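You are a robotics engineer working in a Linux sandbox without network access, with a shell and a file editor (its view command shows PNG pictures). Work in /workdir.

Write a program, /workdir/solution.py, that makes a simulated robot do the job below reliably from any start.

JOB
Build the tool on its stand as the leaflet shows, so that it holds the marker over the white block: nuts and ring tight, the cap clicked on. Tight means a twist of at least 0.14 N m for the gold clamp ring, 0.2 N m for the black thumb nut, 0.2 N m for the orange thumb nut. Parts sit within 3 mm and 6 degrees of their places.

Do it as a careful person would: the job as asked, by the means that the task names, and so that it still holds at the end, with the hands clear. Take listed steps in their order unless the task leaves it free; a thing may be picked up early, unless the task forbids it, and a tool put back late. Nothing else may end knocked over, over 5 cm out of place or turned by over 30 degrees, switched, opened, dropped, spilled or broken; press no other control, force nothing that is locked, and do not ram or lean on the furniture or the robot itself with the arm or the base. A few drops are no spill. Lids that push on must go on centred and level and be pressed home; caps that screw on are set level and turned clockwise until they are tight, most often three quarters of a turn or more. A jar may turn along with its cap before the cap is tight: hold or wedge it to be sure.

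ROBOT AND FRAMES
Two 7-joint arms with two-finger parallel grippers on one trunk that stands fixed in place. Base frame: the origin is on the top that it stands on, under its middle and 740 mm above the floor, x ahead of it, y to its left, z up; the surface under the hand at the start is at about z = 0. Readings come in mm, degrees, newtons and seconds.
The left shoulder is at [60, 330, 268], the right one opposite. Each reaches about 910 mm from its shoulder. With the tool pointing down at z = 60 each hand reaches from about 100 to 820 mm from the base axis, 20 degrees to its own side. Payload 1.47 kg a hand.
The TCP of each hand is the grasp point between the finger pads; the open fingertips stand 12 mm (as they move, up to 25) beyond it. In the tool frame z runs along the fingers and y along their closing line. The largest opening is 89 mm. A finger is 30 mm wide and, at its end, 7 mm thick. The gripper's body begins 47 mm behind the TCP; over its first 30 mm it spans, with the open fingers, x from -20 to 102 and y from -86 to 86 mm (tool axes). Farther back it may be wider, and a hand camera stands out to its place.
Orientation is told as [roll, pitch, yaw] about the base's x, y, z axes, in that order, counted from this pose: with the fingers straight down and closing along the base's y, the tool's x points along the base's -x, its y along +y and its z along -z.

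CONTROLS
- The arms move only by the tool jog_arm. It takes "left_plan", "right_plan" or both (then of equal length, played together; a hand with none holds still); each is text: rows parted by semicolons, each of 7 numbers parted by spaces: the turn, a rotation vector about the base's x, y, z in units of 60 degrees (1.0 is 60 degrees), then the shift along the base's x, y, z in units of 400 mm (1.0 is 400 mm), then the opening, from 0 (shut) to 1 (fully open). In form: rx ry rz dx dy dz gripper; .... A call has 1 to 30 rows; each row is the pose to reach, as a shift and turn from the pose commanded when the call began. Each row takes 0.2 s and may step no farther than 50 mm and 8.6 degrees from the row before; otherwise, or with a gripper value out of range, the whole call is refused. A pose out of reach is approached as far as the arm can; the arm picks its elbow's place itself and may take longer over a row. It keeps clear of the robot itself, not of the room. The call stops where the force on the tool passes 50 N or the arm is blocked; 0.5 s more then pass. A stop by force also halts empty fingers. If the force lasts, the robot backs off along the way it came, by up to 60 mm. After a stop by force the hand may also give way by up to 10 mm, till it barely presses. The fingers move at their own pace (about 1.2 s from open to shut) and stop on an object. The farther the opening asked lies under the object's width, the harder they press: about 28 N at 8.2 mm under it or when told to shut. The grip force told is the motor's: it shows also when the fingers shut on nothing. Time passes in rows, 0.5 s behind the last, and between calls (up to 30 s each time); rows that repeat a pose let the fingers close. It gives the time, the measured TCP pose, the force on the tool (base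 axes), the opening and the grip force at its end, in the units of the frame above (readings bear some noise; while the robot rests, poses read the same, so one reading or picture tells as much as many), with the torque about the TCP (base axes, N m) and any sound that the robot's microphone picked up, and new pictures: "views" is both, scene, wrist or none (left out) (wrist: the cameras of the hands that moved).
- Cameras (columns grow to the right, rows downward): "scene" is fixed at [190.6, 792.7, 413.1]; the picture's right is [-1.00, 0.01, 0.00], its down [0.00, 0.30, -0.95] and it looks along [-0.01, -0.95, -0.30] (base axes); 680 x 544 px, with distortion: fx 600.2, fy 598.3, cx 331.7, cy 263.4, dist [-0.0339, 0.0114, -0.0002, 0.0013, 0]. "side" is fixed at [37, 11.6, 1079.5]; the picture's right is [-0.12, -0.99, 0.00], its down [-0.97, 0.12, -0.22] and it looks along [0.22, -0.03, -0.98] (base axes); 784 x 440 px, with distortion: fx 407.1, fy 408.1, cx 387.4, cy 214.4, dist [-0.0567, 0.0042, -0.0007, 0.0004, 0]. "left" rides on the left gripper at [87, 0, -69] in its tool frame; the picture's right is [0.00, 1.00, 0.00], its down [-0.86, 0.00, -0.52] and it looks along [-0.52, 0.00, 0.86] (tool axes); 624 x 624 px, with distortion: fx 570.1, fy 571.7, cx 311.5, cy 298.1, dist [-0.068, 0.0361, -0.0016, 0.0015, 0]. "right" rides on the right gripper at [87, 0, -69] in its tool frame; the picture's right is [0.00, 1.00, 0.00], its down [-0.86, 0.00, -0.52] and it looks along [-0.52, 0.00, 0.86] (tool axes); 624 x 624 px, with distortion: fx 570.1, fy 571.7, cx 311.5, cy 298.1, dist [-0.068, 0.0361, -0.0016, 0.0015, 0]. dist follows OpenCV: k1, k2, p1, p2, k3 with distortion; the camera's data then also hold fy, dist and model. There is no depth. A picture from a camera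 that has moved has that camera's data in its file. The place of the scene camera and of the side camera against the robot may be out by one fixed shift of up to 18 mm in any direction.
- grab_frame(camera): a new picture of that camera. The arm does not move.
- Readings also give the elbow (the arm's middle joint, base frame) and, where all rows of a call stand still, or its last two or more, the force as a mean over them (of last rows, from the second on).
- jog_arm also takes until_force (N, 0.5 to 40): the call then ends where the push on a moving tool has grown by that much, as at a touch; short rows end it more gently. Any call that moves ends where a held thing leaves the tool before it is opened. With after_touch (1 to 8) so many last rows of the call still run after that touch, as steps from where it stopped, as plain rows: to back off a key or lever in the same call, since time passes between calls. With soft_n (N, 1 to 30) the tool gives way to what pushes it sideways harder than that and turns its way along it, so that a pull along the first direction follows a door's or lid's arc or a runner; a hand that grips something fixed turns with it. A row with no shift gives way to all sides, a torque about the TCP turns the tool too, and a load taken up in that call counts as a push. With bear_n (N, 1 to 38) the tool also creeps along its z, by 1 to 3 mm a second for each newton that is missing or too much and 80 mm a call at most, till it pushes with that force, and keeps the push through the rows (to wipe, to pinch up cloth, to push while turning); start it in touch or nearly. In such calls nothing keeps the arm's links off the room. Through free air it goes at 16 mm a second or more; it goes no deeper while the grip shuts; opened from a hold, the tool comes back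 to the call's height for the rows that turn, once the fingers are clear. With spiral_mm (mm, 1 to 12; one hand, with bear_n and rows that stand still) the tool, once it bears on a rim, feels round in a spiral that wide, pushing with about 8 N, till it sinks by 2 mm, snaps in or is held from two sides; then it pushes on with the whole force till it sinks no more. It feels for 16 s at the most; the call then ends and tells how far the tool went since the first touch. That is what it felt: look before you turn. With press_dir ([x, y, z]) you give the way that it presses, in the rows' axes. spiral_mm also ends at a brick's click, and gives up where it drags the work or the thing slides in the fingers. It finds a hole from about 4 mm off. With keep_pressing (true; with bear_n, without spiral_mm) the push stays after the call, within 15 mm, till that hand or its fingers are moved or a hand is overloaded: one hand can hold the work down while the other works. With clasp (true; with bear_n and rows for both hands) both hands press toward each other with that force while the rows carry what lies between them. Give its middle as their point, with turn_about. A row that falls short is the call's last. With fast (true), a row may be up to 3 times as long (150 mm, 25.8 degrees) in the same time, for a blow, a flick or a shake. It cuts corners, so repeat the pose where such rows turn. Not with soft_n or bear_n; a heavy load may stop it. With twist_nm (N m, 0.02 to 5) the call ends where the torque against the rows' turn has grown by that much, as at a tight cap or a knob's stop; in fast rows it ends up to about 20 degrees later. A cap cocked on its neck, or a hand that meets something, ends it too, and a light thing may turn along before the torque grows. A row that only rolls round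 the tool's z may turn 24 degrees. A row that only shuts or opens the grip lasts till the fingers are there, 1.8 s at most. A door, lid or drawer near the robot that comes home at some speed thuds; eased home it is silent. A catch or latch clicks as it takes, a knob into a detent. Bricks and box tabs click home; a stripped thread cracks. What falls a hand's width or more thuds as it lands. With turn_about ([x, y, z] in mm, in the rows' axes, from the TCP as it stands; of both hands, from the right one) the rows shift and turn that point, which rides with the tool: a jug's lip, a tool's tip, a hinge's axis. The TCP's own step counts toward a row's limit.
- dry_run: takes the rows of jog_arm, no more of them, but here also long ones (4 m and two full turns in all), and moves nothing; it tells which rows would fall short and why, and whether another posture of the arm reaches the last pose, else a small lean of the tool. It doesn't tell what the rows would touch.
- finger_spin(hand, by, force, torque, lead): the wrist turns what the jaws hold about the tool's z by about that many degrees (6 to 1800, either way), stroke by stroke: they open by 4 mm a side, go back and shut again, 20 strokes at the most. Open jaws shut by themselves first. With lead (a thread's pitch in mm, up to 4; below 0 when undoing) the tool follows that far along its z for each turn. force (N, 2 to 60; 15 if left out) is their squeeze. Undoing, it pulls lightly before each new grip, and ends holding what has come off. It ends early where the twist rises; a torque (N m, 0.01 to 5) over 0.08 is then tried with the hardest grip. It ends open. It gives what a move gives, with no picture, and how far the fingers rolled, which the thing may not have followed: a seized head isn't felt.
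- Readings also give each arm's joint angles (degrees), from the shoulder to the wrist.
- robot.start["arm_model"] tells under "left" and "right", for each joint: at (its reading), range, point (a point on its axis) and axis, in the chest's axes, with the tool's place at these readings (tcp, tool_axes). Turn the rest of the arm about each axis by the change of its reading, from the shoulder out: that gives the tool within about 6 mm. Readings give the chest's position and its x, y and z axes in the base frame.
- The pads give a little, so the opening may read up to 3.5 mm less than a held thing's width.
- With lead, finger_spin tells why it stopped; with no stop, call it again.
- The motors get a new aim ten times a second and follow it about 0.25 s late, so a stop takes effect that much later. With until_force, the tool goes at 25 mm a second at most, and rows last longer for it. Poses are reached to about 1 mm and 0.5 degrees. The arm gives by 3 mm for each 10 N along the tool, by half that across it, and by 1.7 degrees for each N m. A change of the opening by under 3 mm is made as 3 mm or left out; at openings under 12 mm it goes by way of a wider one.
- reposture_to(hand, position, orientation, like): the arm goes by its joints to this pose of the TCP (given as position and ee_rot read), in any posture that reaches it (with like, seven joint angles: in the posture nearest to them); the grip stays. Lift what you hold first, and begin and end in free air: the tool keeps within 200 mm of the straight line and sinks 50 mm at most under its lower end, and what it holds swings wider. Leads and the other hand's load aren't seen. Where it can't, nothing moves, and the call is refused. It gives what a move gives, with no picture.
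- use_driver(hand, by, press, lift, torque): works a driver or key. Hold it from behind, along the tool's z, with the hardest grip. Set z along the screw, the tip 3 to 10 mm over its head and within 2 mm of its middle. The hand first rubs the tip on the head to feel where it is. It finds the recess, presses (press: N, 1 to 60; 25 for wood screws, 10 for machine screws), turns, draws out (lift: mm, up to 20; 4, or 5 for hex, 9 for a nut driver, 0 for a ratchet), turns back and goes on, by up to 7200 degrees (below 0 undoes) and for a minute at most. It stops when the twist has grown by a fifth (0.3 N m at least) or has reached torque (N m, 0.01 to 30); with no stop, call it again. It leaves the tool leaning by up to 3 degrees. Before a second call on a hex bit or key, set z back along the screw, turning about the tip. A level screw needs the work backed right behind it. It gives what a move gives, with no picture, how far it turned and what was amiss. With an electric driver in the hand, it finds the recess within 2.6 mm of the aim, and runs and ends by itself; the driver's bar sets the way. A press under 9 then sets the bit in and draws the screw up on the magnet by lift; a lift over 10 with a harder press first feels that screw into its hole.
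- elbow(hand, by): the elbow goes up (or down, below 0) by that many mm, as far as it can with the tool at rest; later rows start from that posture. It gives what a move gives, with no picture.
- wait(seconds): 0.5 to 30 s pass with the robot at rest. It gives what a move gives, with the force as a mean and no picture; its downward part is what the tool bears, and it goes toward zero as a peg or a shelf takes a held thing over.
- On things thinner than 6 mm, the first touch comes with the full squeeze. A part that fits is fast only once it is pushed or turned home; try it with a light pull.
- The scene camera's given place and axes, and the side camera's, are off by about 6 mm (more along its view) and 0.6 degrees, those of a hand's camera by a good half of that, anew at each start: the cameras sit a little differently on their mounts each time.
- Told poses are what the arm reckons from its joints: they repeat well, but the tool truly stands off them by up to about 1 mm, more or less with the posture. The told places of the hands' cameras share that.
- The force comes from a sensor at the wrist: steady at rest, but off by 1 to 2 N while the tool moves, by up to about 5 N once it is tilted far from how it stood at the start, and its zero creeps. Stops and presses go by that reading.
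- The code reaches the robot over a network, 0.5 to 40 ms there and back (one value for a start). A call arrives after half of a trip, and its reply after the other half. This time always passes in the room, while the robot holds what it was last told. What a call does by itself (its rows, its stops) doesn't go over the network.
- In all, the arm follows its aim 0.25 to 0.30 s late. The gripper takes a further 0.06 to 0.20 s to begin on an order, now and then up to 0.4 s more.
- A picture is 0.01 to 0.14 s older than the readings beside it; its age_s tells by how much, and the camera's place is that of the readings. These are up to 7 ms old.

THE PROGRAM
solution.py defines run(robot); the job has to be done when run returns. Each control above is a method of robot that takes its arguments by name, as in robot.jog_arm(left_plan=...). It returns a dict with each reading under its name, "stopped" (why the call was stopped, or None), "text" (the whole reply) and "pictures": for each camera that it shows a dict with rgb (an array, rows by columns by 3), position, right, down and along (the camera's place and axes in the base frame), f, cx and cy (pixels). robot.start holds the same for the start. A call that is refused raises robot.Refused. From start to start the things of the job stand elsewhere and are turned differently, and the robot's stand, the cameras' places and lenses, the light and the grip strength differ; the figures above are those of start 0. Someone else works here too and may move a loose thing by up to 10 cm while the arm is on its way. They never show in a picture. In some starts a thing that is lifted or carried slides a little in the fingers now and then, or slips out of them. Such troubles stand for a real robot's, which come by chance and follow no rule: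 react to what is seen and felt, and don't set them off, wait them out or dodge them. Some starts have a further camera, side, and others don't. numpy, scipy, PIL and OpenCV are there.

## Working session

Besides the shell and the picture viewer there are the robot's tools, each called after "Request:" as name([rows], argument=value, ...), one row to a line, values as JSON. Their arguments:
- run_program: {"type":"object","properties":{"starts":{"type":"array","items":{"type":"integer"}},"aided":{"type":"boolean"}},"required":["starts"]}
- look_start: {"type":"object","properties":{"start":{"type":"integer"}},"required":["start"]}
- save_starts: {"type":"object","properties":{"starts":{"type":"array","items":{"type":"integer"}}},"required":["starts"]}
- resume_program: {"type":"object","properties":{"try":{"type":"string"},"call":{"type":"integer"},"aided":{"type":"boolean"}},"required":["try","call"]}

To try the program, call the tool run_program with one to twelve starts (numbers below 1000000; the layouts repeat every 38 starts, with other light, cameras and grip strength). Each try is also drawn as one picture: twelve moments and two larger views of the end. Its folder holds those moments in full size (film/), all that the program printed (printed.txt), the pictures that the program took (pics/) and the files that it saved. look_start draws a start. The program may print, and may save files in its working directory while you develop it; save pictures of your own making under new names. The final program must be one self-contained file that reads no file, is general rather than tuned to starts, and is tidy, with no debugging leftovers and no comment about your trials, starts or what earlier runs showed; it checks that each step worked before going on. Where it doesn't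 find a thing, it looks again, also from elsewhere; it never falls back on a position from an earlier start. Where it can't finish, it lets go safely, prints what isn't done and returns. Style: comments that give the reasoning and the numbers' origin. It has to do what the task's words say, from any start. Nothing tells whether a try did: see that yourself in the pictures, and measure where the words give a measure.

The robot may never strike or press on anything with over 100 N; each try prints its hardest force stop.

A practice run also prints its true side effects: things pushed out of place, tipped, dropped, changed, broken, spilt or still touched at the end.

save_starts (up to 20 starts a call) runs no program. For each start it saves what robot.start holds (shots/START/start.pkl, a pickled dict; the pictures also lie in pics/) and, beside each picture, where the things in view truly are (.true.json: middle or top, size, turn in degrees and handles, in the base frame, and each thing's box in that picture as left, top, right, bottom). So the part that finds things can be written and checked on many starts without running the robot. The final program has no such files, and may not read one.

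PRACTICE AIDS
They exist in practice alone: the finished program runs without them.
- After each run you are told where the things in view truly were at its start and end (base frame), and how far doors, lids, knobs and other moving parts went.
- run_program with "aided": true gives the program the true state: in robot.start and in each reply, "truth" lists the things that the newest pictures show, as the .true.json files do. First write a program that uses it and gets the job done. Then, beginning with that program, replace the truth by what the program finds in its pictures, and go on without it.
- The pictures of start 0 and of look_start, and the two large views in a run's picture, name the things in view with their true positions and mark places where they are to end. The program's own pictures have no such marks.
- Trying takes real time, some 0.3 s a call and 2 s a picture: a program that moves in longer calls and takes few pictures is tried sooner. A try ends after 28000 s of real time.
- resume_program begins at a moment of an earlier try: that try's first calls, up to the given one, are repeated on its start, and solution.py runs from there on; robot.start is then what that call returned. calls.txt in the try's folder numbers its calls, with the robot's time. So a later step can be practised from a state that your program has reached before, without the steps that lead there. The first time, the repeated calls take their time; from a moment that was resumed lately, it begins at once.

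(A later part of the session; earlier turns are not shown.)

```bash
cd /workdir && cat src/g_plan.py src/h_job.py; cat dev/hooks.py dev/r1.py dev/mk.py
```

```text
# ---------------------------------------------------------------- choosing grips

# A way to hold a part: where along it, the fingertips' height over its base, the
# hand's yaws in its frame, and its width between the pads.
Grip = collections.namedtuple("Grip", "x tips yaws width")
ACROSS, SQUARE, ANY = (0, 180), (0, 90, 180, 270), tuple(range(0, 360, 15))
GRIPS = {"mount": [Grip(0, 2.5, ANY, 55.6)],
         "block": [Grip(x, 12, ACROSS, 54) for x in (0, -14, 14)],
         "post": [Grip(0, 48, SQUARE, 24.9)],
         "body": [Grip(18, 22, (0,), 17.7)],            # the strut, over the middle of its mass
         "black nut": [Grip(0, 7, (0,), 25.8)],
         "orange nut": [Grip(0, 6, (0,), 25.8)],
         "ring": [Grip(0, 6, (0,), 27)],
         "carriage": [Grip(-21, 18, ACROSS, 47.7)],     # high, so that the palm stays over the rods and the stud
         "plate": [Grip(0, 3, ACROSS, 48), Grip(0, 3, (90, 270), 44)],
         "rod": [Grip(x, 70, (0,), 6) for x in (-7, 7)],            # off the pads' middle, to clear the column
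         "spring": [Grip(x, 18, (0,), 10.4) for x in (-6, 6)],
         "marker": [Grip(0, 72, (0,), 12.2)],
         "cap": [Grip(0, 24, ACROSS, 14)]}              # beside its clip
ROUND = ("black nut", "orange nut", "ring", "rod", "spring", "marker")
APPROACH = 115.0    # from this far back the camera has the part near the middle of its picture

EASY = 6.0          # a plan that costs more has a joint near its end or a finger close to something

# A chosen way to take a part: start is the part's pose, hold its pose in the tool frame.
Pick = collections.namedtuple("Pick", "cost hand start hold width opening joints")


def hold_of(grip, yaw, pitch):
    """The part's pose in the tool frame. A leaning pad keeps its low corner at the fingertips' height, near the part's middle."""
    tips = tool_pose((grip.x, 0, grip.tips + 15.5 * abs(np.sin(np.radians(pitch)))), yaw, pitch)
    return inverse(tips @ pose(x=6 * np.sign(pitch), z=-fingertip(grip.width)))


def backed(T, distance):
    return T @ pose(z=-distance)


def crowding(gap):
    """The cost of passing this close to something; 3 mm is what the errors of sight and arm may take."""
    return 4 * (1 - min(gap, 20) / 20) ** 2 if gap >= 3 else np.inf


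def take_cost(around, thing, start, hold, opening):
    """The cost of coming in along the tool's z to a part, and leaving with it; and the posture to come from."""
    T = start @ inverse(hold)
    boxes = hand_boxes(opening)
    cost = crowding(min(around.gap(swept(boxes, APPROACH), T),
                        around.gap(thing.shape.bounds, backed(T, 0.7 * APPROACH) @ hold)))
    if (cost == np.inf or carry(T, box_corners(boxes))[:, 2].min() < 1.5
            or box_gap(swept(boxes, APPROACH), inverse(hold), thing.shape.skin) < 2):
        return np.inf, None
    strain, joints = around.posture([backed(T, APPROACH), T])
    return cost + strain, joints


def picks(hand, thing, pitches, start=None):
    """The best way for a hand to take a thing with each of its grips, cheapest first."""
    around, found = Surroundings(hand, skip=[thing], later=True), []
    start = thing.pose if start is None else start
    starts = [start @ pose(yaw=yaw) for yaw in (ANY if thing.kind in ROUND else (0,))]
    for (rank, grip), pitch in itertools.product(enumerate(GRIPS[thing.kind]), pitches):
        for yaw in grip.yaws:
            hold, options = hold_of(grip, yaw, pitch), []
            for at in starts:
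                for spare, penalty in ((16, 0), (9, 1)):
                    cost, joints = take_cost(around, thing, at, hold, grip.width + spare)
                    cost += penalty + 0.2 * rank + abs(pitch) / 10
                    options.append(Pick(cost, hand, at, hold, grip.width, grip.width + spare, joints))
                    if cost < 1:
                        break
            found.append(min(options, key=lambda pick: pick.cost))
    return sorted((pick for pick in found if pick.cost < np.inf), key=lambda pick: pick.cost)


RELEASE = 8.0       # the fingers let go by 4 mm a side
VIEW_GAP = 40.0     # with this much air under it, a held part doesn't hide its place from the camera


def best_seat(around, step, hold, width):
    """The cheapest of the step's seats for a part held like this, as (cost, seat, posture above it)."""
    options = [(np.inf, None, None)]
    boxes = swept(hand_boxes(width + RELEASE), step.entry + VIEW_GAP)
    for seat in step.seats():
        T = seat @ inverse(hold)
        stops = [T] + [turned(T, yaw, seat[:3, 3]) for yaw in ((30, -30) if step.torque else ())]
        cost = crowding(min(around.gap(boxes, P) for P in stops) + 2 + step.leeway) / 2   # a place is known closely
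        if cost < np.inf:
            strain, joints = around.posture([shifted(T, z=step.entry + VIEW_GAP)] + stops)
            options.append((cost + strain, seat, joints))
    return min(options, key=lambda option: option[0])


def direct_pick(hands, thing, step, start=None):
    """The best upright pick from which the same hand can also seat the part; None if there is none."""
    best = None
    for hand in hands:
        around = Surroundings(hand, skip=[thing], later=True)
        for pick in picks(hand, thing, (0,), start):
            if best and pick.cost >= best.cost:
                break
            cost = pick.cost + best_seat(around, step, pick.hold, pick.width)[0]
            if cost < (best.cost if best else np.inf):
                best = pick._replace(cost=cost)
    return best


def free_spot(pick, thing, step):
    """A place on the table where this pick can set the part down and an upright pick can take it on.

    Returns the part's pose there and the posture above it, or None.
    """
    hand, cell = pick.hand, pick.hand.cell
    around = Surroundings(hand, skip=[thing], later=True)
    x0, y0 = cell.all_of("stand")[0].pose[:2, 3]
    spots = np.array([(x, y) for x in np.arange(180, x0 + 240, 20) for y in y0 + np.arange(-420, 421, 20)])
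    room = cKDTree(around.points[around.points[:, 2] < 250, :2]).query(spots)[0] - norm(thing.shape.skin[:, :2]).max()
    # Best is a spot with room round it, near the stand, and about 400 mm from this shoulder.
    cost = (room.clip(max=70) / -25 + norm(spots - (x0, y0)) / 300
            + np.abs(norm(spots - hand.arm.shoulder[:2]) - 400) / 150)
    tried = []
    for spot in spots[room > 15][np.argsort(cost[room > 15])]:
        if len(tried) == 8:
            break
        if all(norm(spot - other) > 70 for other in tried):
            tried.append(spot)
            options = [(*take_cost(around, thing, T, pick.hold, pick.opening), T)
                       for T in (pose(*spot, 0, yaw) for yaw in range(0, 360, 30))]
            for strain, joints, T in sorted(options, key=lambda option: option[0])[:2]:
                if strain < EASY and (onward := direct_pick(cell.hands, thing, step, T)) and onward.cost < EASY:
                    return T, joints
    return None


def plans(cell, step):
    """Ways to begin a step, best first, as (thing, pick, spot). With a spot, the part is first moved there."""
    loose = [thing for thing in cell.all_of(step.kind) if not thing.placed]
    direct = sorted(((thing, pick, None) for thing in loose for hand in cell.hands
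                     if (pick := direct_pick([hand], thing, step))), key=lambda plan: plan[1].cost)
    yield from (plan for plan in direct if plan[1].cost < EASY)
    if step.kind in TOP_FACES:
        leaning = sorted(((thing, pick) for thing in loose for hand in cell.hands
                          for pick in picks(hand, thing, (0, -15, 15, -30, 30, -45, 45))[:3]), key=lambda plan: plan[1].cost)
        yield from ((thing, pick, spot) for thing, pick in leaning if (spot := free_spot(pick, thing, step)))
    yield from (plan for plan in direct if plan[1].cost >= EASY)

# ---------------------------------------------------------------- handling a part

class Step:
    """One part's place: a pose in the frame of the thing that carries it.

    entry is the height over the seat at which the part first meets its pin or hole.
    """

    def __init__(self, kind, base, place, yaws, entry, torque=0.0, leeway=0.0, drop=0.0):
        self.kind, self.base, self.place, self.yaws = kind, base, place, yaws
        self.entry, self.torque, self.leeway, self.drop = entry, torque, leeway, drop
        self.thing = None

    def seats(self):
        return [self.base.thing.pose @ pose(*self.place, yaw) @ pose(z=self.drop) for yaw in self.yaws]


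def leaflet(stand):
    """The steps in the leaflet's order."""
    base = Step("stand", None, None, None, 0)
    base.thing = stand
    body = Step("body", base, (STUDS[0] - BAR_HOLES[0], 0, 87), (0,), 20)
    rods = [Step("rod", body, (ROD_HOLE[0], side * ROD_HOLE[1], 4), ANY, 20) for side in (-1, 1)]
    carriage = Step("carriage", body, (ROD_HOLE[0] - CARRIAGE_HOLES, 0, 23.8), (0,), 75)
    marker = Step("marker", carriage, (HOLDER, 0, -27), ANY, 63)
    return [Step("mount", base, (PEG, 0, PLATE_TOP), ACROSS, 6),
            Step("block", base, (PEG, 0, PLATE_TOP + 24.3), (0,), 9.5),
            *(Step("post", base, (x, 0, PLATE_TOP), SQUARE, STUD_TOP - PLATE_TOP) for x in STUDS),
            body,
            *(Step("black nut", base, (x, 0, 100.8), ANY, 6.2, torque=0.2) for x in STUDS),
            *rods,
            carriage,
            *(Step("spring", body, (ROD_HOLE[0], side * ROD_HOLE[1], 53.5), ANY, 35, drop=10) for side in (-1, 1)),
            Step("plate", body, (COLUMN_STUD + 11, 0, 88.8), (0,), 19.2),
            Step("orange nut", body, (COLUMN_STUD, 0, 100.7), ANY, 7.3, torque=0.2),
            marker,
            Step("ring", carriage, (HOLDER, 0, 30), ANY, 66, torque=0.14),
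            Step("cap", marker, (0, 0, 91), ANY, 31)]


SHINY = ("rod", "spring")
IN_HAND = (1.5, 0.5, 0.1, 0.3, 1.0, 1.0)    # the pads fix y and two of the turns (tool axes)


def relocate(cell, view, thing):
    """Measure a loose thing again from close by."""
    others = cell.solids(without=[thing])
    if thing.kind in TOP_FACES:
        found = [fit(view, thing.shape, thing.pose, reaches=(12, 8, 5, 3, 2, 2), others=others)[::-1]]
        if found[0][0] < 0.6:
            found = search(view, thing.kind, thing.pose[:2, 3], 30, others=others)
        if not found or found[0][0] < 0.5:
            raise Trouble(f"the {thing.kind} is not where it was")
        thing.pose = found[0][1]
        return
    rack = cell.all_of("rack")[0]
    inside = [t for t in cell.things if t.kind in ("rod", "spring", "cap", "marker") and not t.placed]
    T, support = fit(view, rack.shape, rack.pose, reaches=(16, 10, 6, 3, 2, 2), others=cell.solids(without=[rack]))
    change, rack.pose = T @ inverse(rack.pose), T
    for t in inside:
        t.pose = change @ t.pose
    if thing.kind not in SHINY:
        thing.pose = fit(view, thing.shape, thing.pose, (1, 1, 0.05, 1, 1, 0.01),
                         reaches=(16, 10, 6, 3, 2, 2), others=cell.solids(without=[thing]))[0]


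def measure_hold(hand, view):
    """Follow the load's sliding in the fingers. The model's own errors drop out, as only the change counts."""
    thing = hand.load
    if thing.kind in SHINY:
        return
    T, support = fit(view, thing.shape, view.tool @ hand.seen, IN_HAND, (10, 6, 4, 3, 2, 2), axes=view.tool)
    seen = inverse(view.tool) @ T
    hand.hold, hand.seen = seen @ inverse(hand.seen) @ hand.hold, seen
    thing.pose = view.tool @ hand.hold


def take(pick, thing):
    hand, cell = pick.hand, pick.hand.cell
    hand.travel(backed(pick.start @ inverse(pick.hold), APPROACH), pick.joints, opening=pick.opening)
    relocate(cell, hand.look(), thing)
    # A round or square part may have been measured in another of its like turns.
    turn = wrap(yaw_of(inverse(thing.pose) @ pick.start))
    period = 1e-6 if thing.kind in ROUND else {"post": 90, "mount": 180}.get(thing.kind, 360)
    thing.pose = thing.pose @ pose(yaw=period * round(turn / period))
    T = thing.pose @ inverse(pick.hold)
    depth = carry(pick.hold, thing.shape.skin)[:, 2].min()
    hand.move(backed(T, fingertip(pick.opening) - depth + 6))
    if hand.feel([T], 8):
        raise Trouble(f"the fingers met something on the way to the {thing.kind}")
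    hand.set_fingers(0)
    if not -4.5 < hand.width - pick.width < 2:
        raise Trouble(f"the fingers closed to {hand.width:.0f} mm on the {thing.kind}")
    # The pads have centred the part and turned it square, and it still stands on the table.
    view = hand.look()
    hand.load, hand.hold = thing, inverse(view.tool) @ thing.pose
    hand.hold[1, 3] = pick.hold[1, 3]
    if thing.kind not in SHINY:
        free = (1, 1, 0.01, 0.01, 0.01, 1) if thing.kind in TOP_FACES else (1, 1, 0.01, 2, 2, 0.01)
        T = fit(view, thing.shape, view.tool @ hand.hold, free, (10, 6, 4, 3, 2, 2))[0]
        hand.hold = inverse(view.tool) @ T
        hand.seen = inverse(view.tool) @ fit(view, thing.shape, T, IN_HAND, (4, 3, 2, 2), axes=view.tool)[0]
    hand.move(backed(hand.aim, APPROACH), step=25)


def measure_work(cell, view, base):
    """Measure the stand with all that is on it, which takes out the arm's own error in this posture.

    Heights are better known than seen. The thing that is to carry the next part has
    some play of its own, so it is then measured by itself.
    """
    stand = cell.all_of("stand")[0]
    work = [t for t in cell.things if t.placed]
    T = fit(view, stand.shape, stand.pose, (1.5, 1.5, 0.01, 0.01, 0.01, 0.3), (8, 5, 3, 2),
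            cell.solids(without=[stand] + work), riders=[(t.shape, t.pose) for t in work if t.kind != "spring"])[0]
    change = T @ inverse(stand.pose)
    for thing in [stand] + work:
        thing.pose = change @ thing.pose
    if base is not stand:
        base.pose = fit(view, base.shape, base.pose, (0.5, 0.5, 0.01, 0.05, 0.05, 0.5), (8, 5, 3, 2),
                        cell.solids(without=[base]))[0]


def bring(hand, step, width):
    """Carry the load to just over its place. Returns the seat."""
    cell, thing = hand.cell, hand.load
    cost, seat, joints = best_seat(Surroundings(hand), step, hand.hold, width)
    if seat is None:
        raise Trouble(f"the {hand.side} hand can't seat the {thing.kind}")
    local = inverse(step.base.thing.pose) @ seat
    hand.travel(shifted(seat, z=step.entry + VIEW_GAP) @ inverse(hand.hold), joints)
    view = hand.look()
    thing.pose = view.tool @ hand.hold
    measure_hold(hand, view)
    measure_work(cell, view, step.base.thing)
    return step.base.thing.pose @ local


def height_over(hand, seat):
    return (inverse(seat) @ hand.pose @ hand.hold)[2, 3]


def lower(hand, seat, entry, depth=0.0):
    """Slide the load down its guide to a depth under its seat; on a rim, feel round for the hole."""
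    def at(height):
        return seat @ pose(z=height) @ inverse(hand.hold)

    hand.move(at(entry + 10))
    for _ in range(4):
        heights = np.arange(height_over(hand, seat) - 1, -depth - 3.1, -1.0)
        touched = hand.feel([at(h) for h in heights if h > entry - 5 or h < 3], 6, step=40)
        height = height_over(hand, seat)
        log("height", height, touched)
        if not touched or height < 2 - depth:
            return height
        if height > entry - 4 or hand.load.kind in ("marker", "ring", "cap"):
            hand.jog([(hand.aim, 0)] * 2, bear_n=10, spiral_mm=4)
        else:
            hand.jog([(hand.aim, 0)] * 4, bear_n=10, soft_n=2)
        seat = shifted(seat, *((hand.pose @ hand.hold)[:2, 3] - (seat @ pose(z=height))[:2, 3]))
        if height_over(hand, seat) < 1.5 - depth:
            return height_over(hand, seat)
    raise Trouble(f"the {hand.load.kind} does not go in")


def let_go(hand, width, rise):
    thing = hand.load
    thing.pose = hand.pose @ hand.hold
    hand.set_fingers(width + RELEASE)
    hand.load = None
    hand.move(shifted(hand.aim, z=rise), step=25)


def set_down(hand, pick, spot, joints):
    """Stand the load on the table."""
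    thing = hand.load
    hand.travel(backed(spot @ inverse(hand.hold), APPROACH), joints)
    measure_hold(hand, hand.look())
    T = spot @ inverse(hand.hold)
    hand.move(backed(T, 8), step=25)
    hand.feel([shifted(T, z=-4)], 4, step=2)
    thing.pose = pose(*(hand.pose @ hand.hold)[:2, 3], 0, yaw_of(spot))
    hand.set_fingers(pick.opening)
    hand.load = None
    hand.move(backed(hand.pose, APPROACH), step=25)


def fetch(cell, step, survey):
    """Get a part for the step into a hand that can seat it."""
    for _ in range(3):
        plan = next(plans(cell, step), None)
        if plan is None:
            break
        thing, pick, spot = plan
        hand = pick.hand
        log("plan", thing.kind, hand.side, pick.cost, "relay" if spot else "")
        cell.make_way(hand)
        take(pick, thing)
        if spot is None:
            return pick
        set_down(hand, pick, *spot)
    raise Trouble(f"no way to take the {step.kind}")


def swing(hand, seat, width):
    """How far the hand can roll, clockwise and anticlockwise, with a nut run down to its seat."""
    around = Surroundings(hand)
    T, boxes = seat @ inverse(hand.hold), swept(hand_boxes(width + RELEASE), 10)
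    least = min(around.gap(boxes, T) - 0.5, 4)
    ends = []
    for way in (-1, 1):
        turn = 0
        while (abs(turn) < 180 and abs(hand.joints[6] - turn - 5 * way) < 168
               and around.gap(boxes, turned(T, turn + 5 * way, seat[:3, 3])) >= least):
            turn += 5 * way
        ends.append(turn)
    return ends


def roll(hand, angle, pace, **options):
    """Turn about the tool's axis, clockwise from above, by so many degrees a row."""
    count = int(np.ceil(abs(angle) / pace))
    return hand.jog([(hand.aim @ pose(yaw=angle * k / count), hand.opening) for k in range(1, count + 1)], **options)


def regrip(hand, angle, width, sink):
    start = shifted(hand.aim @ pose(yaw=-angle), z=-sink)
    count = int(np.ceil(angle / 24))
    rows = [hand.aim] + [hand.aim @ pose(yaw=-angle * k / count) for k in range(1, count + 1)] + [start]
    hand.jog([(T, width + RELEASE) for T in rows] + [(start, 0)])


def screw(hand, step, seat, width):
    """Set a nut on its thread and turn it, stroke by stroke, until it is tight."""
    clockwise, back = swing(hand, seat, width)
    stroke = min(back - clockwise, 180)
    begin = np.clip(stroke / 2, clockwise + stroke, back)
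    seat = turned(seat, begin, seat[:3, 3])
    log("swing", clockwise, back, begin)
    hand.move(seat @ pose(z=step.entry + 3) @ inverse(hand.hold))
    hand.feel([seat @ pose(z=step.entry - 6) @ inverse(hand.hold)], 4, step=1)
    log("touch", height_over(hand, seat))
    roll(hand, stroke, 12, bear_n=5)
    log("after", height_over(hand, seat))
    here = hand.aim
    hand.feel([shifted(here, z=3)], 4, step=0.5)
    log("pull", height_over(hand, seat))
    hand.move(shifted(here, z=1.0))
    turned_by = 0
    for _ in range(80):
        regrip(hand, stroke, width, stroke / 360)
        begin_joint = hand.joints[6]
        stopped = roll(hand, stroke, 24 if turned_by < 360 * (step.entry - 2) - stroke else 8, twist_nm=0.1)
        turned_by += stroke
        if stopped:
            break
    log("turned", turned_by)
    still = 0
    for _ in range(20):
        before = hand.pose
        left = stroke - (hand.joints[6] - begin_joint)
        if left < 8:
            regrip(hand, stroke - left, width, 0)
            continue
        stopped = roll(hand, min(left, 28), 1, twist_nm=1.65 * step.torque)
        gain = -turn_between(before, hand.pose)[2]
        log("gain", gain)
        still = still + 1 if stopped and gain < 2 else 0
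        if still == 2:
            break


def do_step(cell, step, survey):
    pick = fetch(cell, step, survey)
    hand, thing = pick.hand, pick.hand.load
    seat = bring(hand, step, pick.width)
    if step.kind == "ring":
        lower(hand, seat, step.entry, -9)
        log("here", hand.pose[:3, 3]); hand.look()
        seat = shifted(seat, *((hand.pose @ hand.hold)[:2, 3] - seat[:2, 3])); step.entry = 6
        screw(hand, step, seat, pick.width); step.entry = 66
    elif step.torque:
        screw(hand, step, seat, pick.width)
    elif step.kind == "cap":
        try: lower(hand, seat, step.entry, -8)
        except Trouble: pass
        for f in (5, 10, 15, 20, 25, 30):
            hand.jog([(hand.aim, 0)] * 6, bear_n=f); log("height", height_over(hand, seat))
    else:
        lower(hand, seat, step.entry)
    let_go(hand, pick.width, step.entry + VIEW_GAP + 20)
    thing.pose, thing.placed, step.thing = seat @ pose(z=-step.drop), True, thing
    view = hand.look()
    measure_work(cell, view, step.base.thing)
    fit(view, thing.shape, thing.pose, (0.5, 0.5, 3, 2, 2, 2), (10, 6, 4, 3, 2, 2), cell.solids(without=[thing]))

# ---- development hooks
import pickle, time, base64, traceback, sys
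np.set_printoptions(precision=2, suppress=True, linewidth=220)
class D: n = 0; cell = None; file = None; fits = []; t0 = time.time(); looks = []; truth = {}
def log(*a):
    if D.file is None: D.file = open('log.txt', 'w')
    print(*[round(float(x), 2) if isinstance(x, (float, np.floating)) else x for x in a], file=D.file, flush=True)
_call = Cell.call
def _logged_call(self, control, **k):
    D.cell = self
    try: r = _call(self, control, **k)
    except Trouble as e:
        D.n += 1; log('  #%d' % D.n, control, 'REFUSED', e); raise
    D.n += 1
    side = k.get('hand') or k.get('camera') or ('left' if 'left_plan' in k else 'right')
    if control == 'grab_frame':
        if 'truth' in r: D.truth[D.n] = r['truth']
        log('  #%d look %s' % (D.n, side)); return r
    extra = {a: b for a, b in k.items() if not a.endswith('_plan') and a not in ('views', 'hand', 'position', 'orientation', 'like')}
    if control == 'dry_run': log('  #%d dry' % D.n, r['text'][:200]); return r
    known = ('time_s', 'chest', 'left_', 'right_')
    more = [l for l in r['text'].split('\n') if l and not l.startswith(known) and 'joints allow' not in l]
    log('  #%d t%.0f/%.0f %s %s' % (D.n, r['time_s'], time.time() - D.t0, control[:3], side[0]), len(k.get(side + '_plan', '').split(';')), extra or '', r[side + '_position'], r[side + '_ee_rot'],
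        'F', r[side + '_force'], 'M', r[side + '_torque'], 'w', r[side + '_grip_width'], r[side + '_gripper_force'], *more)
    return r
Cell.call = _logged_call
_look = Hand.look
def _numbered_look(self):
    v = _look(self); v.n = D.n; D.looks.append(D.n); return v
Hand.look = _numbered_look
KIND = {id(s): k for k, s in SHAPES.items()}
_fit = fit
def fit(view, shape, T, free=ON_TABLE, reaches=(6, 4, 3, 2, 2), others=(), axes=None, riders=()):
    R, s = _fit(view, shape, T, free, reaches, others, axes, riders)
    who = sys._getframe(1).f_code.co_name
    if who not in ('search', '<listcomp>', 'calibrate'):
        A = (np.eye(4) if axes is None else axes)[:3, :3]
        log('    fit', who, KIND.get(id(shape)), 'sup %.2f' % s, 'd', A.T @ (carry(R, shape.middle) - carry(T, shape.middle)), A.T @ turn_between(T, R))
        D.fits.append(dict(n=getattr(view, 'n', 0), side=view.hand.side, mount=view.hand.mount.copy(), opening=view.opening, who=who, kind=KIND.get(id(shape)), T0=T, T=R, sup=s, free=free, axes=axes, reaches=reaches,
                           riders=[(KIND.get(id(a)), b) for a, b in riders], others=[(KIND.get(id(a)), b) for a, b in others]))
    return R, s
_search = search
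def search(view, kind, around, radius, count=4, others=()):
    r = _search(view, kind, around, radius, count, others)
    if radius < 300:
        log('    search', kind, radius, [(round(float(s), 2), (T[:2, 3] - around).round(1).tolist()) for s, T in r])
        for s, T in r[:1]: D.fits.append(dict(n=getattr(view, 'n', 0), side=view.hand.side, mount=view.hand.mount.copy(), opening=view.opening, who='search', kind=kind, T0=T, T=T, sup=s, riders=[], others=[(KIND.get(id(a)), b) for a, b in others]))
    return r
def snapshot(cell, steps, name):
    st = dict(n=D.n, things=[{k: v for k, v in t.__dict__.items() if k != 'shape'} for t in cell.things],
              hands=[dict(mount=h.mount, aim=h.aim, seen=getattr(h, 'seen', None), opening=h.opening, hold=h.hold, load=cell.things.index(h.load) if h.load else None) for h in cell.hands],
              steps=[cell.things.index(s.thing) if s.thing else None for s in steps], model=D.model,
              readings={k: v for k, v in cell.readings.items() if k not in ('pictures', 'truth')})
    pickle.dump(st, open('state_%s.pkl' % name, 'wb')); pickle.dump((D.fits, D.looks), open('fits.pkl', 'wb')); pickle.dump(D.truth, open('truth.pkl', 'wb'))
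def restore(robot, st):
    robot.start['arm_model'] = st['model']; cell = Cell(robot); cell.things = []
    for d in st['things']:
        t = Thing(d['kind'], d['pose']); t.__dict__.update(d); cell.things.append(t)
    for h, d in zip(cell.hands, st['hands']):
        h.__dict__.update(d); h.load = None if d['load'] is None else cell.things[d['load']]
    steps = leaflet(cell.all_of('stand')[0])
    for s, k in zip(steps, st['steps']): s.thing = None if k is None else cell.things[k]
    D.n = st['n']; D.model = st['model']
    return cell, steps

def run(robot):
    steps = []
    try:
        if STATE:
            cell, steps = restore(robot, pickle.loads(base64.b64decode(STATE))); survey = Survey(cell)
        else:
            D.model = robot.start['arm_model']; cell = Cell(robot); survey = Survey(cell); survey.run()
            steps = leaflet(cell.all_of('stand')[0])
            for t in cell.things: log(t.kind, t.pose[:3, 3], yaw_of(t.pose))
        D.steps = steps
        for k, step in enumerate(steps[:LAST]):
            if step.thing: continue
            snapshot(cell, steps, k); log('STEP', k, step.kind, 'at call', D.n)
            do_step(cell, step, survey)
    except Exception as e:
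        log(traceback.format_exc()); print('ENDED', repr(e))
    if steps: snapshot(cell, steps, 'end')
    for h in cell.hands: log(h.side, h.mount[:3, 3], turn_between(np.eye(4), h.mount))
"""mk.py runner [last] [state.pkl]"""
import sys,glob,base64,ast,pickle
src=''.join(open(f).read() for f in sorted(glob.glob('/workdir/src/[a-y]_*.py')))+open('/workdir/dev/hooks.py').read()
last=int(sys.argv[2]) if len(sys.argv)>2 else 99
st=base64.b64encode(open(sys.argv[3],'rb').read()).decode() if len(sys.argv)>3 else ''
if st: print('resume at call',pickle.load(open(sys.argv[3],'rb'))['n'])
src+=f'\nLAST={last}\nSTATE={st!r}\n'+open('/workdir/dev/'+sys.argv[1]).read()
ast.parse(src); open('/workdir/solution.py','w').write(src)
```

```bash
cd /workdir && cat dev/lib.py dev/fake.py dev/t13.py dev/drops.py dev/t11.py dev/e8.py dev/sf.py dev/lg.sh dev/edit.py; ls; ls tries 2>/dev/null | tail -20
```

```text
"""loads the src parts as one module namespace"""
import glob,sys,types,pickle,os,json
m=types.ModuleType('sol')
for f in sorted(glob.glob('/workdir/src/[a-y]_*.py')): exec(compile(open(f).read(),f,'exec'),m.__dict__)
globals().update({k:v for k,v in m.__dict__.items() if not k.startswith('__')})
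class FakeHand:
    def __init__(s,e=np.zeros(6)):
        s.mount=np.eye(4); s.mount[:3,3]=e[:3]; s.mount[:3,:3]=Rotation.from_rotvec(e[3:],degrees=True).as_matrix()
def overlay(view,items,zoom=None,size=620,gamma=.7,rot=True):
    im=(255*(view.rgb[:,:,::-1]/255.)**gamma).astype(np.uint8); P=[]
    for it in items:
        sh,T=it[:2]; sh=SHAPES[sh] if isinstance(sh,str) else sh
        s=Sight(view,sh,T); P.append(view.project(carry(T,s.points))[0])
    A=np.concatenate(P) if P else np.zeros((0,2))
    if zoom and len(A): lo=A.min(0)-zoom; hi=A.max(0)+zoom
    else: lo=np.zeros(2); hi=view.size
    z=size/max(hi-lo); im=cv2.warpAffine(im,np.array([[z,0,-z*lo[0]],[0,z,-z*lo[1]]]),(size,size),flags=cv2.INTER_CUBIC)
    for k,p in enumerate(P):
        for u in (p-lo)*z: cv2.circle(im,(int(u[0]*16),int(u[1]*16)),12,[(0,0,255),(0,255,0),(255,0,255),(0,255,255)][k%4],-1,cv2.LINE_AA,4)
    return cv2.rotate(im,cv2.ROTATE_180) if rot else im
NAMES={'block mount':'mount','white sample block':'block','profile post':'post','tool body':'body','marker carriage':'carriage','green spring plate':'plate','black thumb nut':'black nut','orange thumb nut':'orange nut','gold clamp ring':'ring','guide rod':'rod','coil spring':'spring','tracing marker':'marker','red pen cap':'cap'}
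def truth(i):
    T={}
    for c in ['side','scene','left','right']:
        for t in json.load(open(f'/workdir/shots/{i%38}/pics/000_{c}.true.json'))['things']:
            T[(t['name'],tuple(t['centre']))]=(NAMES[t['name']],np.array(t['centre']),t['yaw'])
    return list(T.values())
def picture(run,n,side):
    looks=pickle.load(open(f'/workdir/runs/{run}/fits.pkl','rb'))[1]
    f=sorted(glob.glob(f'/workdir/runs/{run}/pics/*.json'),key=lambda f:int(os.path.basename(f).split('_')[0]))[looks.index(n)-len(looks)][:-5]
    p=json.load(open(f+'.json')); p['rgb']=cv2.imread(f+'.png')[:,:,::-1].copy(); return p
def view_of(run,f):
    h=FakeHand(); h.mount=f['mount']; return View(picture(run,f['n'],f['side']),h,f['opening'])
"""a kinematic stand-in for the robot, for planning checks"""
import sys; sys.path.insert(0,'/workdir/dev')
from lib import *
class Refused(Exception): pass
class Fake:
    Refused=Refused
    def __init__(s,i):
        s.start=pickle.load(open(f'/workdir/shots/{i%38}/start.pkl','rb')); s.r=dict(s.start)
        s.arm={h:Arm(s.start['arm_model'][h],pose(*s.start['chest position'])) for h in('left','right')}; s.n=0
    def setq(s,h,q,T):
        s.r=dict(s.r); s.r[h+'_joint angles']=list(q); s.r[h+'_position']=list(T[:3,3]); s.r[h+'_ee_rot']=list(Rotation.from_matrix((T@DOWN)[:3,:3]).as_euler('xyz',degrees=True)); s.r['stopped']=None; s.n+=1
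        return s.r
    def reposture_to(s,hand,position,orientation,like): return s.setq(hand,like,pose(*position,*orientation[::-1])@DOWN)
    def jog_arm(s,**k):
        h='left' if 'left_plan' in k else 'right'; row=np.array(k[h+'_plan'].split(';')[-1].split(),float)
        T=pose(*s.r[h+'_position'],*s.r[h+'_ee_rot'][::-1])@DOWN; T=twisted(T,np.r_[row[3:6]*400,np.radians(row[:3]*60)],T[:3,3])
        Q=s.arm[h].postures(T); q=Q[norm(Q-s.r[h+'_joint angles']).argmin()]; s.setq(h,q,T); s.r[h+'_grip_width']=row[6]*88.8; return s.r
    def dry_run(s,**k): return {'stopped':None}
    def grab_frame(s,camera): return {'pictures':s.start['pictures']}
def load_state(run,name):
    st=pickle.load(open(f'/workdir/runs/{run}/state_{name}.pkl','rb')); r=Fake(int(run.split('start')[1]))
    if 'readings' in st: r.r.update(st['readings']); r.start.update(st['readings'])
    cell=Cell(r); cell.things=[]
    for d in st['things']:
        t=Thing(d['kind'],d['pose']); t.__dict__.update(d); cell.things.append(t)
    for h,d in zip(cell.hands,st['hands']):
        h.__dict__.update(d); h.load=None if d['load'] is None else cell.things[d['load']]
    steps=leaflet(cell.all_of('stand')[0])
    for s,k in zip(steps,st['steps']): s.thing=None if k is None else cell.things[k]
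    return cell,steps
np.set_printoptions(precision=2,suppress=True,linewidth=200)
from drops import *
import time
from multiprocessing import Pool
KINDS=sys.argv[1].split(',')
def one(s):
    out=[]; extra=[]
    for k,d0 in enumerate(pickle.load(open(f'/workdir/runs/023_start{s}/drops.pkl','rb'))):
        t=d0['true']; name=f'{s}.{k}'
        if not t: continue
        if KINDS!=['all'] and d0['kind'] not in KINDS+['rod','spring','marker']: continue
        d=drop(name); known=[Thing(k,T) for k,T in d['things'] if k!='walls']+extra
        c=np.array(t['centre'])+np.random.default_rng(1).normal(size=3)*6; c[2]=max(c[2],8)
        t0=time.time(); clues=[Clues(v,known,d['kind'],c) for v in d['views']]
        sc,T=best_pose(clues,d['kind'],c); sh=SHAPES[d['kind']]; dt=time.time()-t0
        th=Thing(d['kind'],T); extra.append(th)
        if KINDS!=['all'] and d0['kind'] not in KINDS: continue
        fs=best_pose([Clues(v,known+[th],d['kind'],c) for v in d['views']],d['kind'],c+(20,20,0))[0]
        tilt=tilt_of(T); tt=t['tilt']
        if d['kind'] in EITHER_END: tilt=min(tilt,180-tilt); tt=min(tt,180-tt)
        out.append((d['kind'],f"{name} {sc:.2f}/{fs:.2f} e{norm(carry(T,sh.middle)-t['centre']):.0f} t{tilt-tt:+.0f}",overlay(d['views'][-1],[(sh,T)],18,200),name))
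    return out
R=sum(Pool(2).map(one,(1,3,4,5,7,10),1),[])
for k in dict.fromkeys(r[0] for r in R): print(k,' | '.join(r[1] for r in R if r[0]==k))
mont([r[2] for r in R][:32],'/workdir/view/a.png',8,1,[r[3] for r in R])
from lib import *
from mont import mont
def drop(name):
    s,k=name.split('.'); run=f'023_start{s}'; d=pickle.load(open(f'/workdir/runs/{run}/drops.pkl','rb'))[int(k)]
    h=FakeHand(); h.mount=d['mount']; d['views']=[View(picture(run,n,''),h,88.8) for n in d['looks']]
    return d
def crop(v,c,r,size=200):
    p,depth=v.project(np.array([c],float)); p=p[0]; half=r*v.focal[0]/depth[0]; z=size/(2*half)
    im=(255*(v.rgb[:,:,::-1]/255.)**.8).astype(np.uint8)
    return cv2.rotate(cv2.warpAffine(im,np.array([[z,0,-z*(p[0]-half)],[0,z,-z*(p[1]-half)]]),(size,size),flags=cv2.INTER_CUBIC),cv2.ROTATE_180)
if __name__=='__main__':
    ims=[];lab=[]
    for n in sys.argv[1:]:
        d=drop(n); r=max(d['true']['size'])*.6+12
        for v in d['views'][-2:]: ims.append(crop(v,d['true']['centre'],r)); lab.append(n+' t%d'%d['true']['tilt'])
    mont(ims,'/workdir/view/a.png',8,1,lab)
from fake import *
cell,steps=load_state(sys.argv[1],sys.argv[2]); step=steps[int(sys.argv[2])]
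for t in cell.things: print(t.kind,t.pose[:3,3].round(1),round(yaw_of(t.pose),1),round(tilt_of(t.pose),1),end='; ')
print()
for h in cell.hands:
    print(h.side,h.pose[:3,3])
    for t in cell.all_of(step.kind):
        if t.placed: continue
        P=picks(h,t,(0,)); print(' picks',[round(p.cost,1) for p in P])
        for p in P:
            around=Surroundings(h,skip=[t]); boxes = swept(hand_boxes(p.width + RELEASE), step.entry + VIEW_GAP)
            print('  ',[(round(around.gap(boxes,s@inverse(p.hold)),1),round(around.posture([s@inverse(p.hold)])[0],1)) for s in step.seats()[::3]])

NAMES={'block mount':'mount','white sample block':'block','profile post':'post','tool body':'body','marker carriage':'carriage','green spring plate':'plate','black thumb nut':'black nut','orange thumb nut':'orange nut','gold clamp ring':'ring','guide rod':'rod','coil spring':'spring','tracing marker':'marker','red pen cap':'cap'}
def aim_at(cell, hand, point, yaw, dist):
    for dy in (0, 30, -30, 60, -60, 90, -90):
        T = tool_pose(point, yaw + dy) @ pose(*(-CAMERA[:3, 3] - dist * CAMERA[:3, 2]))
        around = Surroundings(hand)
        if around.tool_gap(T, FULL_OPENING) < 25 or around.posture([T])[0] > 3: continue
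        try: hand.travel(T, opening=FULL_OPENING); return hand.look()
        except Trouble as e: log(e)
def run(robot):
    D.model = robot.start['arm_model']; cell = Cell(robot); survey = Survey(cell); survey.run()
    steps = leaflet(cell.all_of('stand')[0])
    rng = np.random.default_rng(int(abs(cell.all_of('stand')[0].pose[1, 3]) * 10))
    out = []
    order = ['post', 'rod', 'spring', 'marker', 'cap', 'rod', 'spring', 'post', 'black nut', 'ring', 'orange nut', 'plate', 'carriage', 'mount', 'block', 'body']
    for kind in order:
        try:
            opts = [(p.cost, t, p) for t in cell.all_of(kind) for h in cell.hands for p in picks(h, t, (0,))[:1]]
            if not opts: continue
            _, thing, pick = min(opts, key=lambda o: o[0]); hand = pick.hand
            cell.make_way(hand)
            mode = rng.choice(['lift', 'top', 'side']); real = False
            global APPROACH
            try:
                take(pick, thing)
            except Trouble as e:
                if 'left the tool' not in str(e): raise
                real = True
            if not real:
                A = hand.aim; w = pick.width + 20
                toward = cell.all_of('stand')[0].pose[:3, 3] - A[:3, 3]; toward[2] = 0; toward /= norm(toward)
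                if mode == 'lift': rows = [(shifted(A, z=-10 * k), 0) for k in range(1, 5)] + [(shifted(A, z=-40 + 10 * k), w) for k in range(1, 6)]
                elif mode == 'top': rows = [(A, w)] * 2
                else:
                    v = rng.uniform(10, 30); rows = [(shifted(A, z=20), 0), (shifted(A, z=40), 0)] + [(shifted(A, *(toward[:2] * v * k), 40), 0 if k < 1 else w) for k in range(1, 5)]
                real = 'left the tool' in str(hand.jog(rows))
            hand.load = None; cell.things.remove(thing); at = hand.pose[:3, 3].copy(); start = carry(thing.pose, thing.shape.middle)
            hand.move(shifted(hand.pose, z=30), FULL_OPENING)
            cell.call('wait', seconds=2)
            yaw = yaw_of(hand.pose @ DOWN); ns = []
            v = aim_at(cell, hand, (*at[:2], 0), yaw, 380); ns.append(v.n)
            known = [carry(t.pose, t.shape.middle) for t in cell.all_of(kind)] + [o['true']['centre'] for o in out if o['kind'] == kind and o['true']]
            c = [t for t in D.truth[v.n] if NAMES[t['name']] == kind and all(norm(np.array(t['centre']) - k) > 8 for k in known)]
            true = c[0] if c else None
            if true:
                for turn in (0, 100):
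                    v = aim_at(cell, hand, (*true['centre'][:2], 0), yaw + turn, 330 if turn else 300)
                    if v: ns.append(v.n)
            out.append(dict(kind=kind, mode='REAL' if real else str(mode), at=at, start=start, true=true, looks=ns, side=hand.side, mount=hand.mount, things=[(t.kind, t.pose.copy()) for t in cell.things]))
            log('DROP', kind, out[-1]['mode'], true and (np.array(true['centre']) - (*at[:2], 0), true['tilt'], true['foot_top_z']))
            pickle.dump(out, open('drops.pkl', 'wb'))
        except Exception as e:
            log('FAIL', kind, repr(e))
            for h in cell.hands:
                if h.load: cell.things.remove(h.load); h.load = None; h.set_fingers(FULL_OPENING)
    snapshot(cell, steps, 'end')
"""sf.py run [call numbers...]: overlay of the logged fits -> view/a.png"""
from lib import *
from mont import mont
run=sys.argv[1]; fits,looks=pickle.load(open(f'/workdir/runs/{run}/fits.pkl','rb')); ims=[];lab=[]
zoom=int(os.environ.get('Z',40)); size=int(os.environ.get('S',400))
for a in sys.argv[2:]:
    n=int(a.rstrip('r')); F=[f for f in fits if f['n']==n]
    if a.endswith('r') or not F:
        ims.append(cv2.resize(cv2.rotate((255*(picture(run,n,'')['rgb'][:,:,::-1]/255.)**.7).astype(np.uint8),cv2.ROTATE_180),(size,size),interpolation=cv2.INTER_AREA)); lab.append(a); continue
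    last={}
    for f in F: last[f['who'],f['kind']]=f
    for f in last.values():
        ims.append(overlay(view_of(run,f),[(f['kind'],f['T'])]+[(k,f['T']@inverse(f['T0'])@T) for k,T in f['riders']],zoom,size)); lab.append(f"{n} {f['who']} {f['kind']} {f['sup']:.2f}")
mont(ims,'/workdir/view/a.png',min(len(ims),int(os.environ.get('C',4))),1,lab)
#!/bin/bash
# lg.sh run from-pattern [n]
awk "/$2/{f=1} f" /workdir/runs/$1/log.txt | grep -v "^  File\|^    [a-z~^]* *[a-z_.]*(\|~~~\|^Traceback" | sed 's/, /,/g; s/stopped in row/STOP/; s/(left hand): //; s/(right hand): //; s/the force on the tool changed by as.*/force/' | cut -c1-${W:-190} | head -${3:-60}
def edit(p,*pairs):
    p='/workdir/src/'+p if '/' not in p else p
    s=open(p).read()
    for a,b in pairs:
        assert s.count(a)==1,(s.count(a),a)
        s=s.replace(a,b)
    open(p,'w').write(s)
dev
pics
runs
shots
solution.py
src
src_v1
start0
view
```

View /workdir/start0/pics/000_side.png

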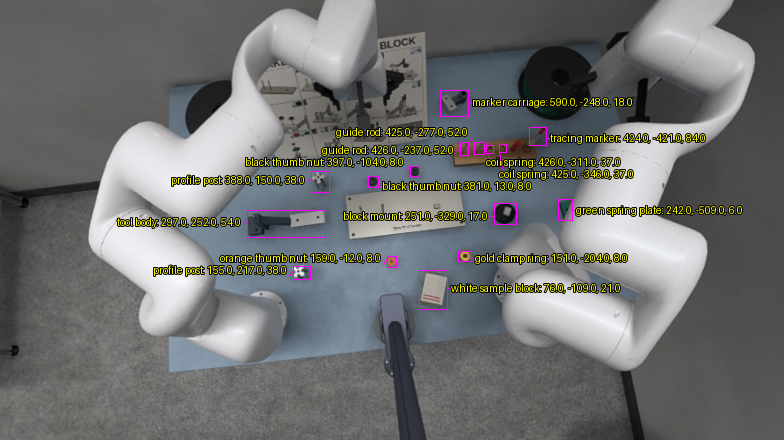

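```bash
cd /workdir && ls runs | tail -32 | tr '\n' ' '; echo; W=170 dev/lg.sh 017_start10 "STEP 5" 75
```

```text
006_start23 007_start0 008_start0 009_start0 010_start0 011_start0 012_start0 013_start0 014_start0 015_start0 016_start0 017_start1 017_start10 017_start2 017_start3 017_start4 017_start5 017_start6 017_start7 017_start8 017_start9 018_start10 019_start10 020_start10 021_start10 022_start10 023_start1 023_start10 023_start3 023_start4 023_start5 023_start7 
STEP 5 black nut at call 129
plan black nut left 0.56 
  #130 t264/364 jog l 2  [290.2,-250.7,212.7] [0.1,-2.2,-89.7] F [0.5,-0.3,-0.1] M [0.04,0.08,0.01] w 41.6 0.1
  #131 t271/368 rep l 1  [411.2,-9.6,147.1] [0.0,0.2,-8.3] F [0.3,-0.4,-0.1] M [0.05,0.05,0.01] w 41.6 0.2
  #132 look left
    fit relocate black nut sup 0.85 d [ 0.64 -1.3   0.  ] [-0.  -0.  -1.9]
  #133 t272/371 jog l 4  [410.9,-10.6,44.2] [-0.1,-0.1,-8.8] F [0.0,-0.3,-0.1] M [0.05,0.01,0.01] w 41.6 0.1
  #134 t273/373 jog l 4 {'until_force': 8} [411.1,-11.0,31.7] [-0.1,-0.1,-8.8] F [0.2,0.0,-0.3] M [0.01,0.04,0.01] w 41.6 0.1
  #135 t275/375 jog l 2  [411.0,-11.0,31.5] [-0.1,-0.1,-8.8] F [0.2,-0.1,-0.1] M [0.01,0.04,0.01] w 25.6 28.1
  #136 look left
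    fit take black nut sup 0.71 d [ 0.94 -0.14  0.  ] [-0. -0.  0.]
    fit take black nut sup 0.72 d [-0.    0.02 -0.01] [ 0.01 -0.29  0.  ]
  #137 t277/379 jog l 6  [411.1,-10.9,146.8] [-0.1,-0.1,-8.8] F [0.2,-0.3,-0.1] M [0.04,0.03,0.01] w 25.6 27.9
  #138 t281/384 rep l 1  [290.5,-151.0,179.1] [-0.2,0.0,119.7] F [0.3,-0.2,-0.3] M [0.03,0.04,0.01] w 25.6 28.1
  #139 look left
    fit measure_hold black nut sup 0.82 d [ 0.02  0.02 -0.02] [ 0.02 -0.3   0.  ]
    fit measure_work stand sup 0.60 d [ 0.24 -0.09 -0.  ] [ 0.   -0.   -0.04]
swing -160 170 90.0
  #140 t284/390 jog l 13  [291.3,-150.0,141.6] [-0.2,0.2,-150.6] F [0.3,-0.3,-0.1] M [0.04,0.05,0.01] w 25.6 27.4
  #141 t286/392 jog l 6 {'until_force': 4} [291.1,-149.3,138.8] [-0.2,0.2,-150.2] F [0.3,-0.5,0.4] M [0.06,0.13,0.0] w 25.6 27.5 STOP 6 force
touch 6.02
  #142 t290/397 jog l 15 {'bear_n': 5} [290.0,-149.9,138.1] [0.3,0.1,29.8] F [-2.5,1.5,4.5] M [0.12,0.14,0.02] w 25.6 28.2
after 5.32
  #143 t292/400 jog l 6 {'until_force': 4} [290.0,-149.9,138.1] [0.4,0.1,29.8] F [-1.9,-0.9,0.8] M [0.08,0.16,-0.01] w 25.6 28.0
pull 5.32
  #144 t293/401 jog l 2  [290.0,-149.9,138.1] [0.4,0.1,29.8] F [-1.6,-1.8,-1.0] M [0.05,0.12,-0.01] w 25.6 28.0
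  #145 t296/404 jog l 11  [291.7,-149.1,139.3] [-0.2,-0.2,-150.1] F [-0.9,1.7,0.9] M [0.1,0.11,0.02] w 25.6 27.6
  #146 t298/407 jog l 8 {'twist_nm': 0.1} [289.8,-150.3,138.9] [0.1,-0.1,29.4] F [-3.2,-1.2,0.3] M [-0.07,0.03,0.02] w 25.6 28.6
  #147 t303/410 jog l 11  [291.2,-149.6,138.5] [-0.5,-0.1,-150.2] F [0.6,-0.5,0.0] M [0.03,0.06,0.02] w 25.6 28.4
  #148 t305/413 jog l 8 {'twist_nm': 0.1} [290.2,-149.9,138.0] [0.2,0.1,29.7] F [-1.9,-1.5,-0.2] M [-0.01,0.11,0.01] w 25.6 27.9
  #149 t309/417 jog l 11  [291.2,-149.4,138.4] [-0.3,-0.5,-150.4] F [0.2,0.5,0.2] M [0.03,0.07,0.01] w 25.6 28.4
  #150 t311/421 jog l 8 {'twist_nm': 0.1} [290.3,-149.9,137.7] [0.3,0.1,29.5] F [-2.1,-0.7,0.4] M [0.0,0.11,0.02] w 25.6 27.6
  #151 t315/425 jog l 11  [291.4,-149.6,137.7] [-0.6,-0.2,-150.2] F [-0.1,0.4,0.1] M [0.08,0.05,0.01] w 25.6 27.9
  #152 t317/429 jog l 8 {'twist_nm': 0.1} [290.3,-149.8,137.5] [0.1,-0.1,29.3] F [-2.2,-0.2,0.3] M [0.0,0.07,0.03] w 25.3 28.1
  #153 t321/434 jog l 11  [291.6,-149.2,136.6] [-0.2,-0.4,-150.1] F [-0.5,1.0,0.0] M [0.05,0.02,0.02] w 25.6 27.9
  #154 t323/437 jog l 8 {'twist_nm': 0.1} [290.0,-150.0,136.2] [0.1,-0.1,29.4] F [-2.2,-1.0,0.0] M [-0.03,0.02,0.01] w 25.3 27.7
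  #155 t327/441 jog l 11  [291.5,-149.5,136.2] [-0.5,-0.6,-150.5] F [-0.6,2.2,0.6] M [0.06,0.1,-0.02] w 25.3 28.0
  #156 t330/447 jog l 8 {'twist_nm': 0.1} [290.2,-150.0,135.9] [0.2,0.1,29.3] F [-2.0,-1.1,-0.3] M [-0.02,0.08,0.02] w 25.3 27.9
  #157 t333/451 jog l 11  [291.4,-149.4,136.3] [-0.6,-0.3,-150.5] F [-0.9,1.9,0.5] M [0.04,0.06,-0.01] w 25.3 28.0
  #158 t335/455 jog l 8 {'twist_nm': 0.1} [290.1,-149.8,135.6] [0.0,-0.2,29.1] F [-3.0,0.6,0.3] M [-0.06,0.02,0.02] w 25.3 28.1
  #159 t340/459 jog l 11  [291.4,-149.6,135.5] [-0.5,-0.4,-150.2] F [-1.1,1.8,-0.1] M [0.08,0.03,-0.01] w 25.3 28.1
  #160 t342/464 jog l 8 {'twist_nm': 0.1} [290.0,-150.2,135.2] [0.1,-0.3,29.2] F [-2.4,-0.7,-0.2] M [-0.07,0.03,0.03] w 25.3 28.2
  #161 t346/468 jog l 11  [291.1,-149.5,135.3] [-0.5,-0.4,-150.0] F [-0.4,1.1,0.2] M [0.06,0.05,0.0] w 25.3 28.0
  #162 t351/480 jog l 23 {'twist_nm': 0.1} [290.2,-149.8,134.6] [-0.1,0.0,29.4] F [-2.9,-0.3,-0.2] M [-0.1,0.03,0.03] w 25.3 28.0
  #163 t355/484 jog l 11  [291.0,-149.6,134.6] [-0.4,-0.4,-150.2] F [-1.1,2.1,0.7] M [0.08,0.07,0.01] w 25.3 27.8
  #164 t360/495 jog l 23 {'twist_nm': 0.1} [290.6,-149.7,134.0] [0.1,-0.2,29.3] F [-2.7,-1.1,-0.1] M [-0.08,0.0,0.01] w 25.3 27.9
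  #165 t364/499 jog l 11  [291.1,-149.5,134.4] [-0.5,-0.5,-150.0] F [-0.5,1.3,0.1] M [0.04,0.05,0.0] w 25.3 27.5
  #166 t370/513 jog l 23 {'twist_nm': 0.1} [290.2,-149.9,133.9] [0.0,0.0,29.5] F [-2.8,-1.3,-0.2] M [-0.12,0.01,0.04] w 25.3 27.6
  #167 t374/519 jog l 11  [291.0,-149.6,133.4] [-0.5,-0.4,-150.2] F [-0.3,1.4,0.1] M [0.0,0.07,0.01] w 25.3 27.6
  #168 t376/521 jog l 23 {'twist_nm': 0.1} [291.1,-149.7,133.3] [-0.4,-0.3,-169.0] F [0.3,-0.1,-0.2] M [0.11,0.08,-0.09] w 25.3 27.9 STOP 4 the torque grew by the amount 
turned 2160
  #169 t384/533 jog l 28 {'twist_nm': 0.33} [291.4,-149.8,133.3] [-0.2,-0.2,172.1] F [1.0,-1.2,-0.3] M [0.0,0.07,-0.1] w 25.3 28.3 STOP 21 the torque grew by the amount a
gain 18.9
  #170 t385/535 jog l 28 {'twist_nm': 0.33} [291.5,-149.9,133.3] [-0.2,-0.2,171.4] F [0.5,0.0,-0.4] M [-0.11,0.08,0.04] w 25.3 28.2 STOP 3 the torque grew by the amount a
gain 0.7
  #171 t386/537 jog l 28 {'twist_nm': 0.33} [291.5,-149.9,133.2] [-0.1,-0.2,170.7] F [0.5,-0.1,-0.3] M [-0.1,0.12,0.01] w 25.3 27.8 STOP 3 the torque grew by the amount a
gain 0.7
  #172 t387/538 jog l 2  [291.7,-150.0,133.2] [-0.1,-0.3,170.7] F [0.4,-0.3,-0.4] M [0.05,0.06,0.01] w 34.6 0.0
  #173 t388/539 jog l 4  [291.8,-149.8,199.5] [-0.1,-0.2,170.7] F [0.5,-0.1,-0.1] M [0.01,0.07,0.01] w 34.6 0.1
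  #174 look left
    fit measure_work stand sup 0.77 d [-0.82  0.55  0.  ] [ 0.   -0.   -0.12]
    fit do_step black nut sup 0.89 d [ 0.46 -0.1   1.26] [ 0.02 -0.36  0.01]
STEP 6 black nut at call 174
plan black nut left 3.46 relay
  #175 t394/548 jog l 2  [291.8,-149.8,199.5] [-0.1,-0.3,170.7] F [0.5,-0.1,-0.2] M [0.03,0.07,0.01] w 41.6 0.0
  #176 t395/549 rep l 1  [163.5,-14.7,142.3] [-0.1,-29.8,151.3] F [0.1,-0.1,0.0] M [0.03,0.03,0.01] w 41.6 0.1
  #177 t396/550 jog l 2  [163.5,-15.0,139.0] [0.0,-30.1,151.2] F [0.5,-0.1,-0.3] M [0.04,0.09,0.03] w 41.6 0.0
  #178 look left
    fit relocate black nut sup 0.79 d [-0.55 -1.64  0.  ] [ 0.   -0.   -0.21]
  #179 t398/552 jog l 4  [117.5,8.5,48.4] [-0.1,-30.1,151.1] F [0.3,-0.2,-0.1] M [0.04,0.04,0.01] w 41.6 0.0
  #180 t399/553 jog l 3 {'until_force': 8} [112.7,11.2,39.5] [0.0,-30.1,151.2] F [0.5,-0.3,0.0] M [0.05,0.06,0.02] w 41.6 0.0
  #181 t400/554 jog l 2  [112.5,10.9,39.3] [0.0,-30.1,151.1] F [0.4,-0.2,-0.1] M [0.04,0.05,0.01] w 25.3 27.6
  #182 look left
    fit take black nut sup 0.43 d [-2.28  1.18  0.  ] [0. 0. 0.]
    fit take black nut sup 0.81 d [-0.13 -0.   -0.01] [-0.01 -2.06  0.03]
```

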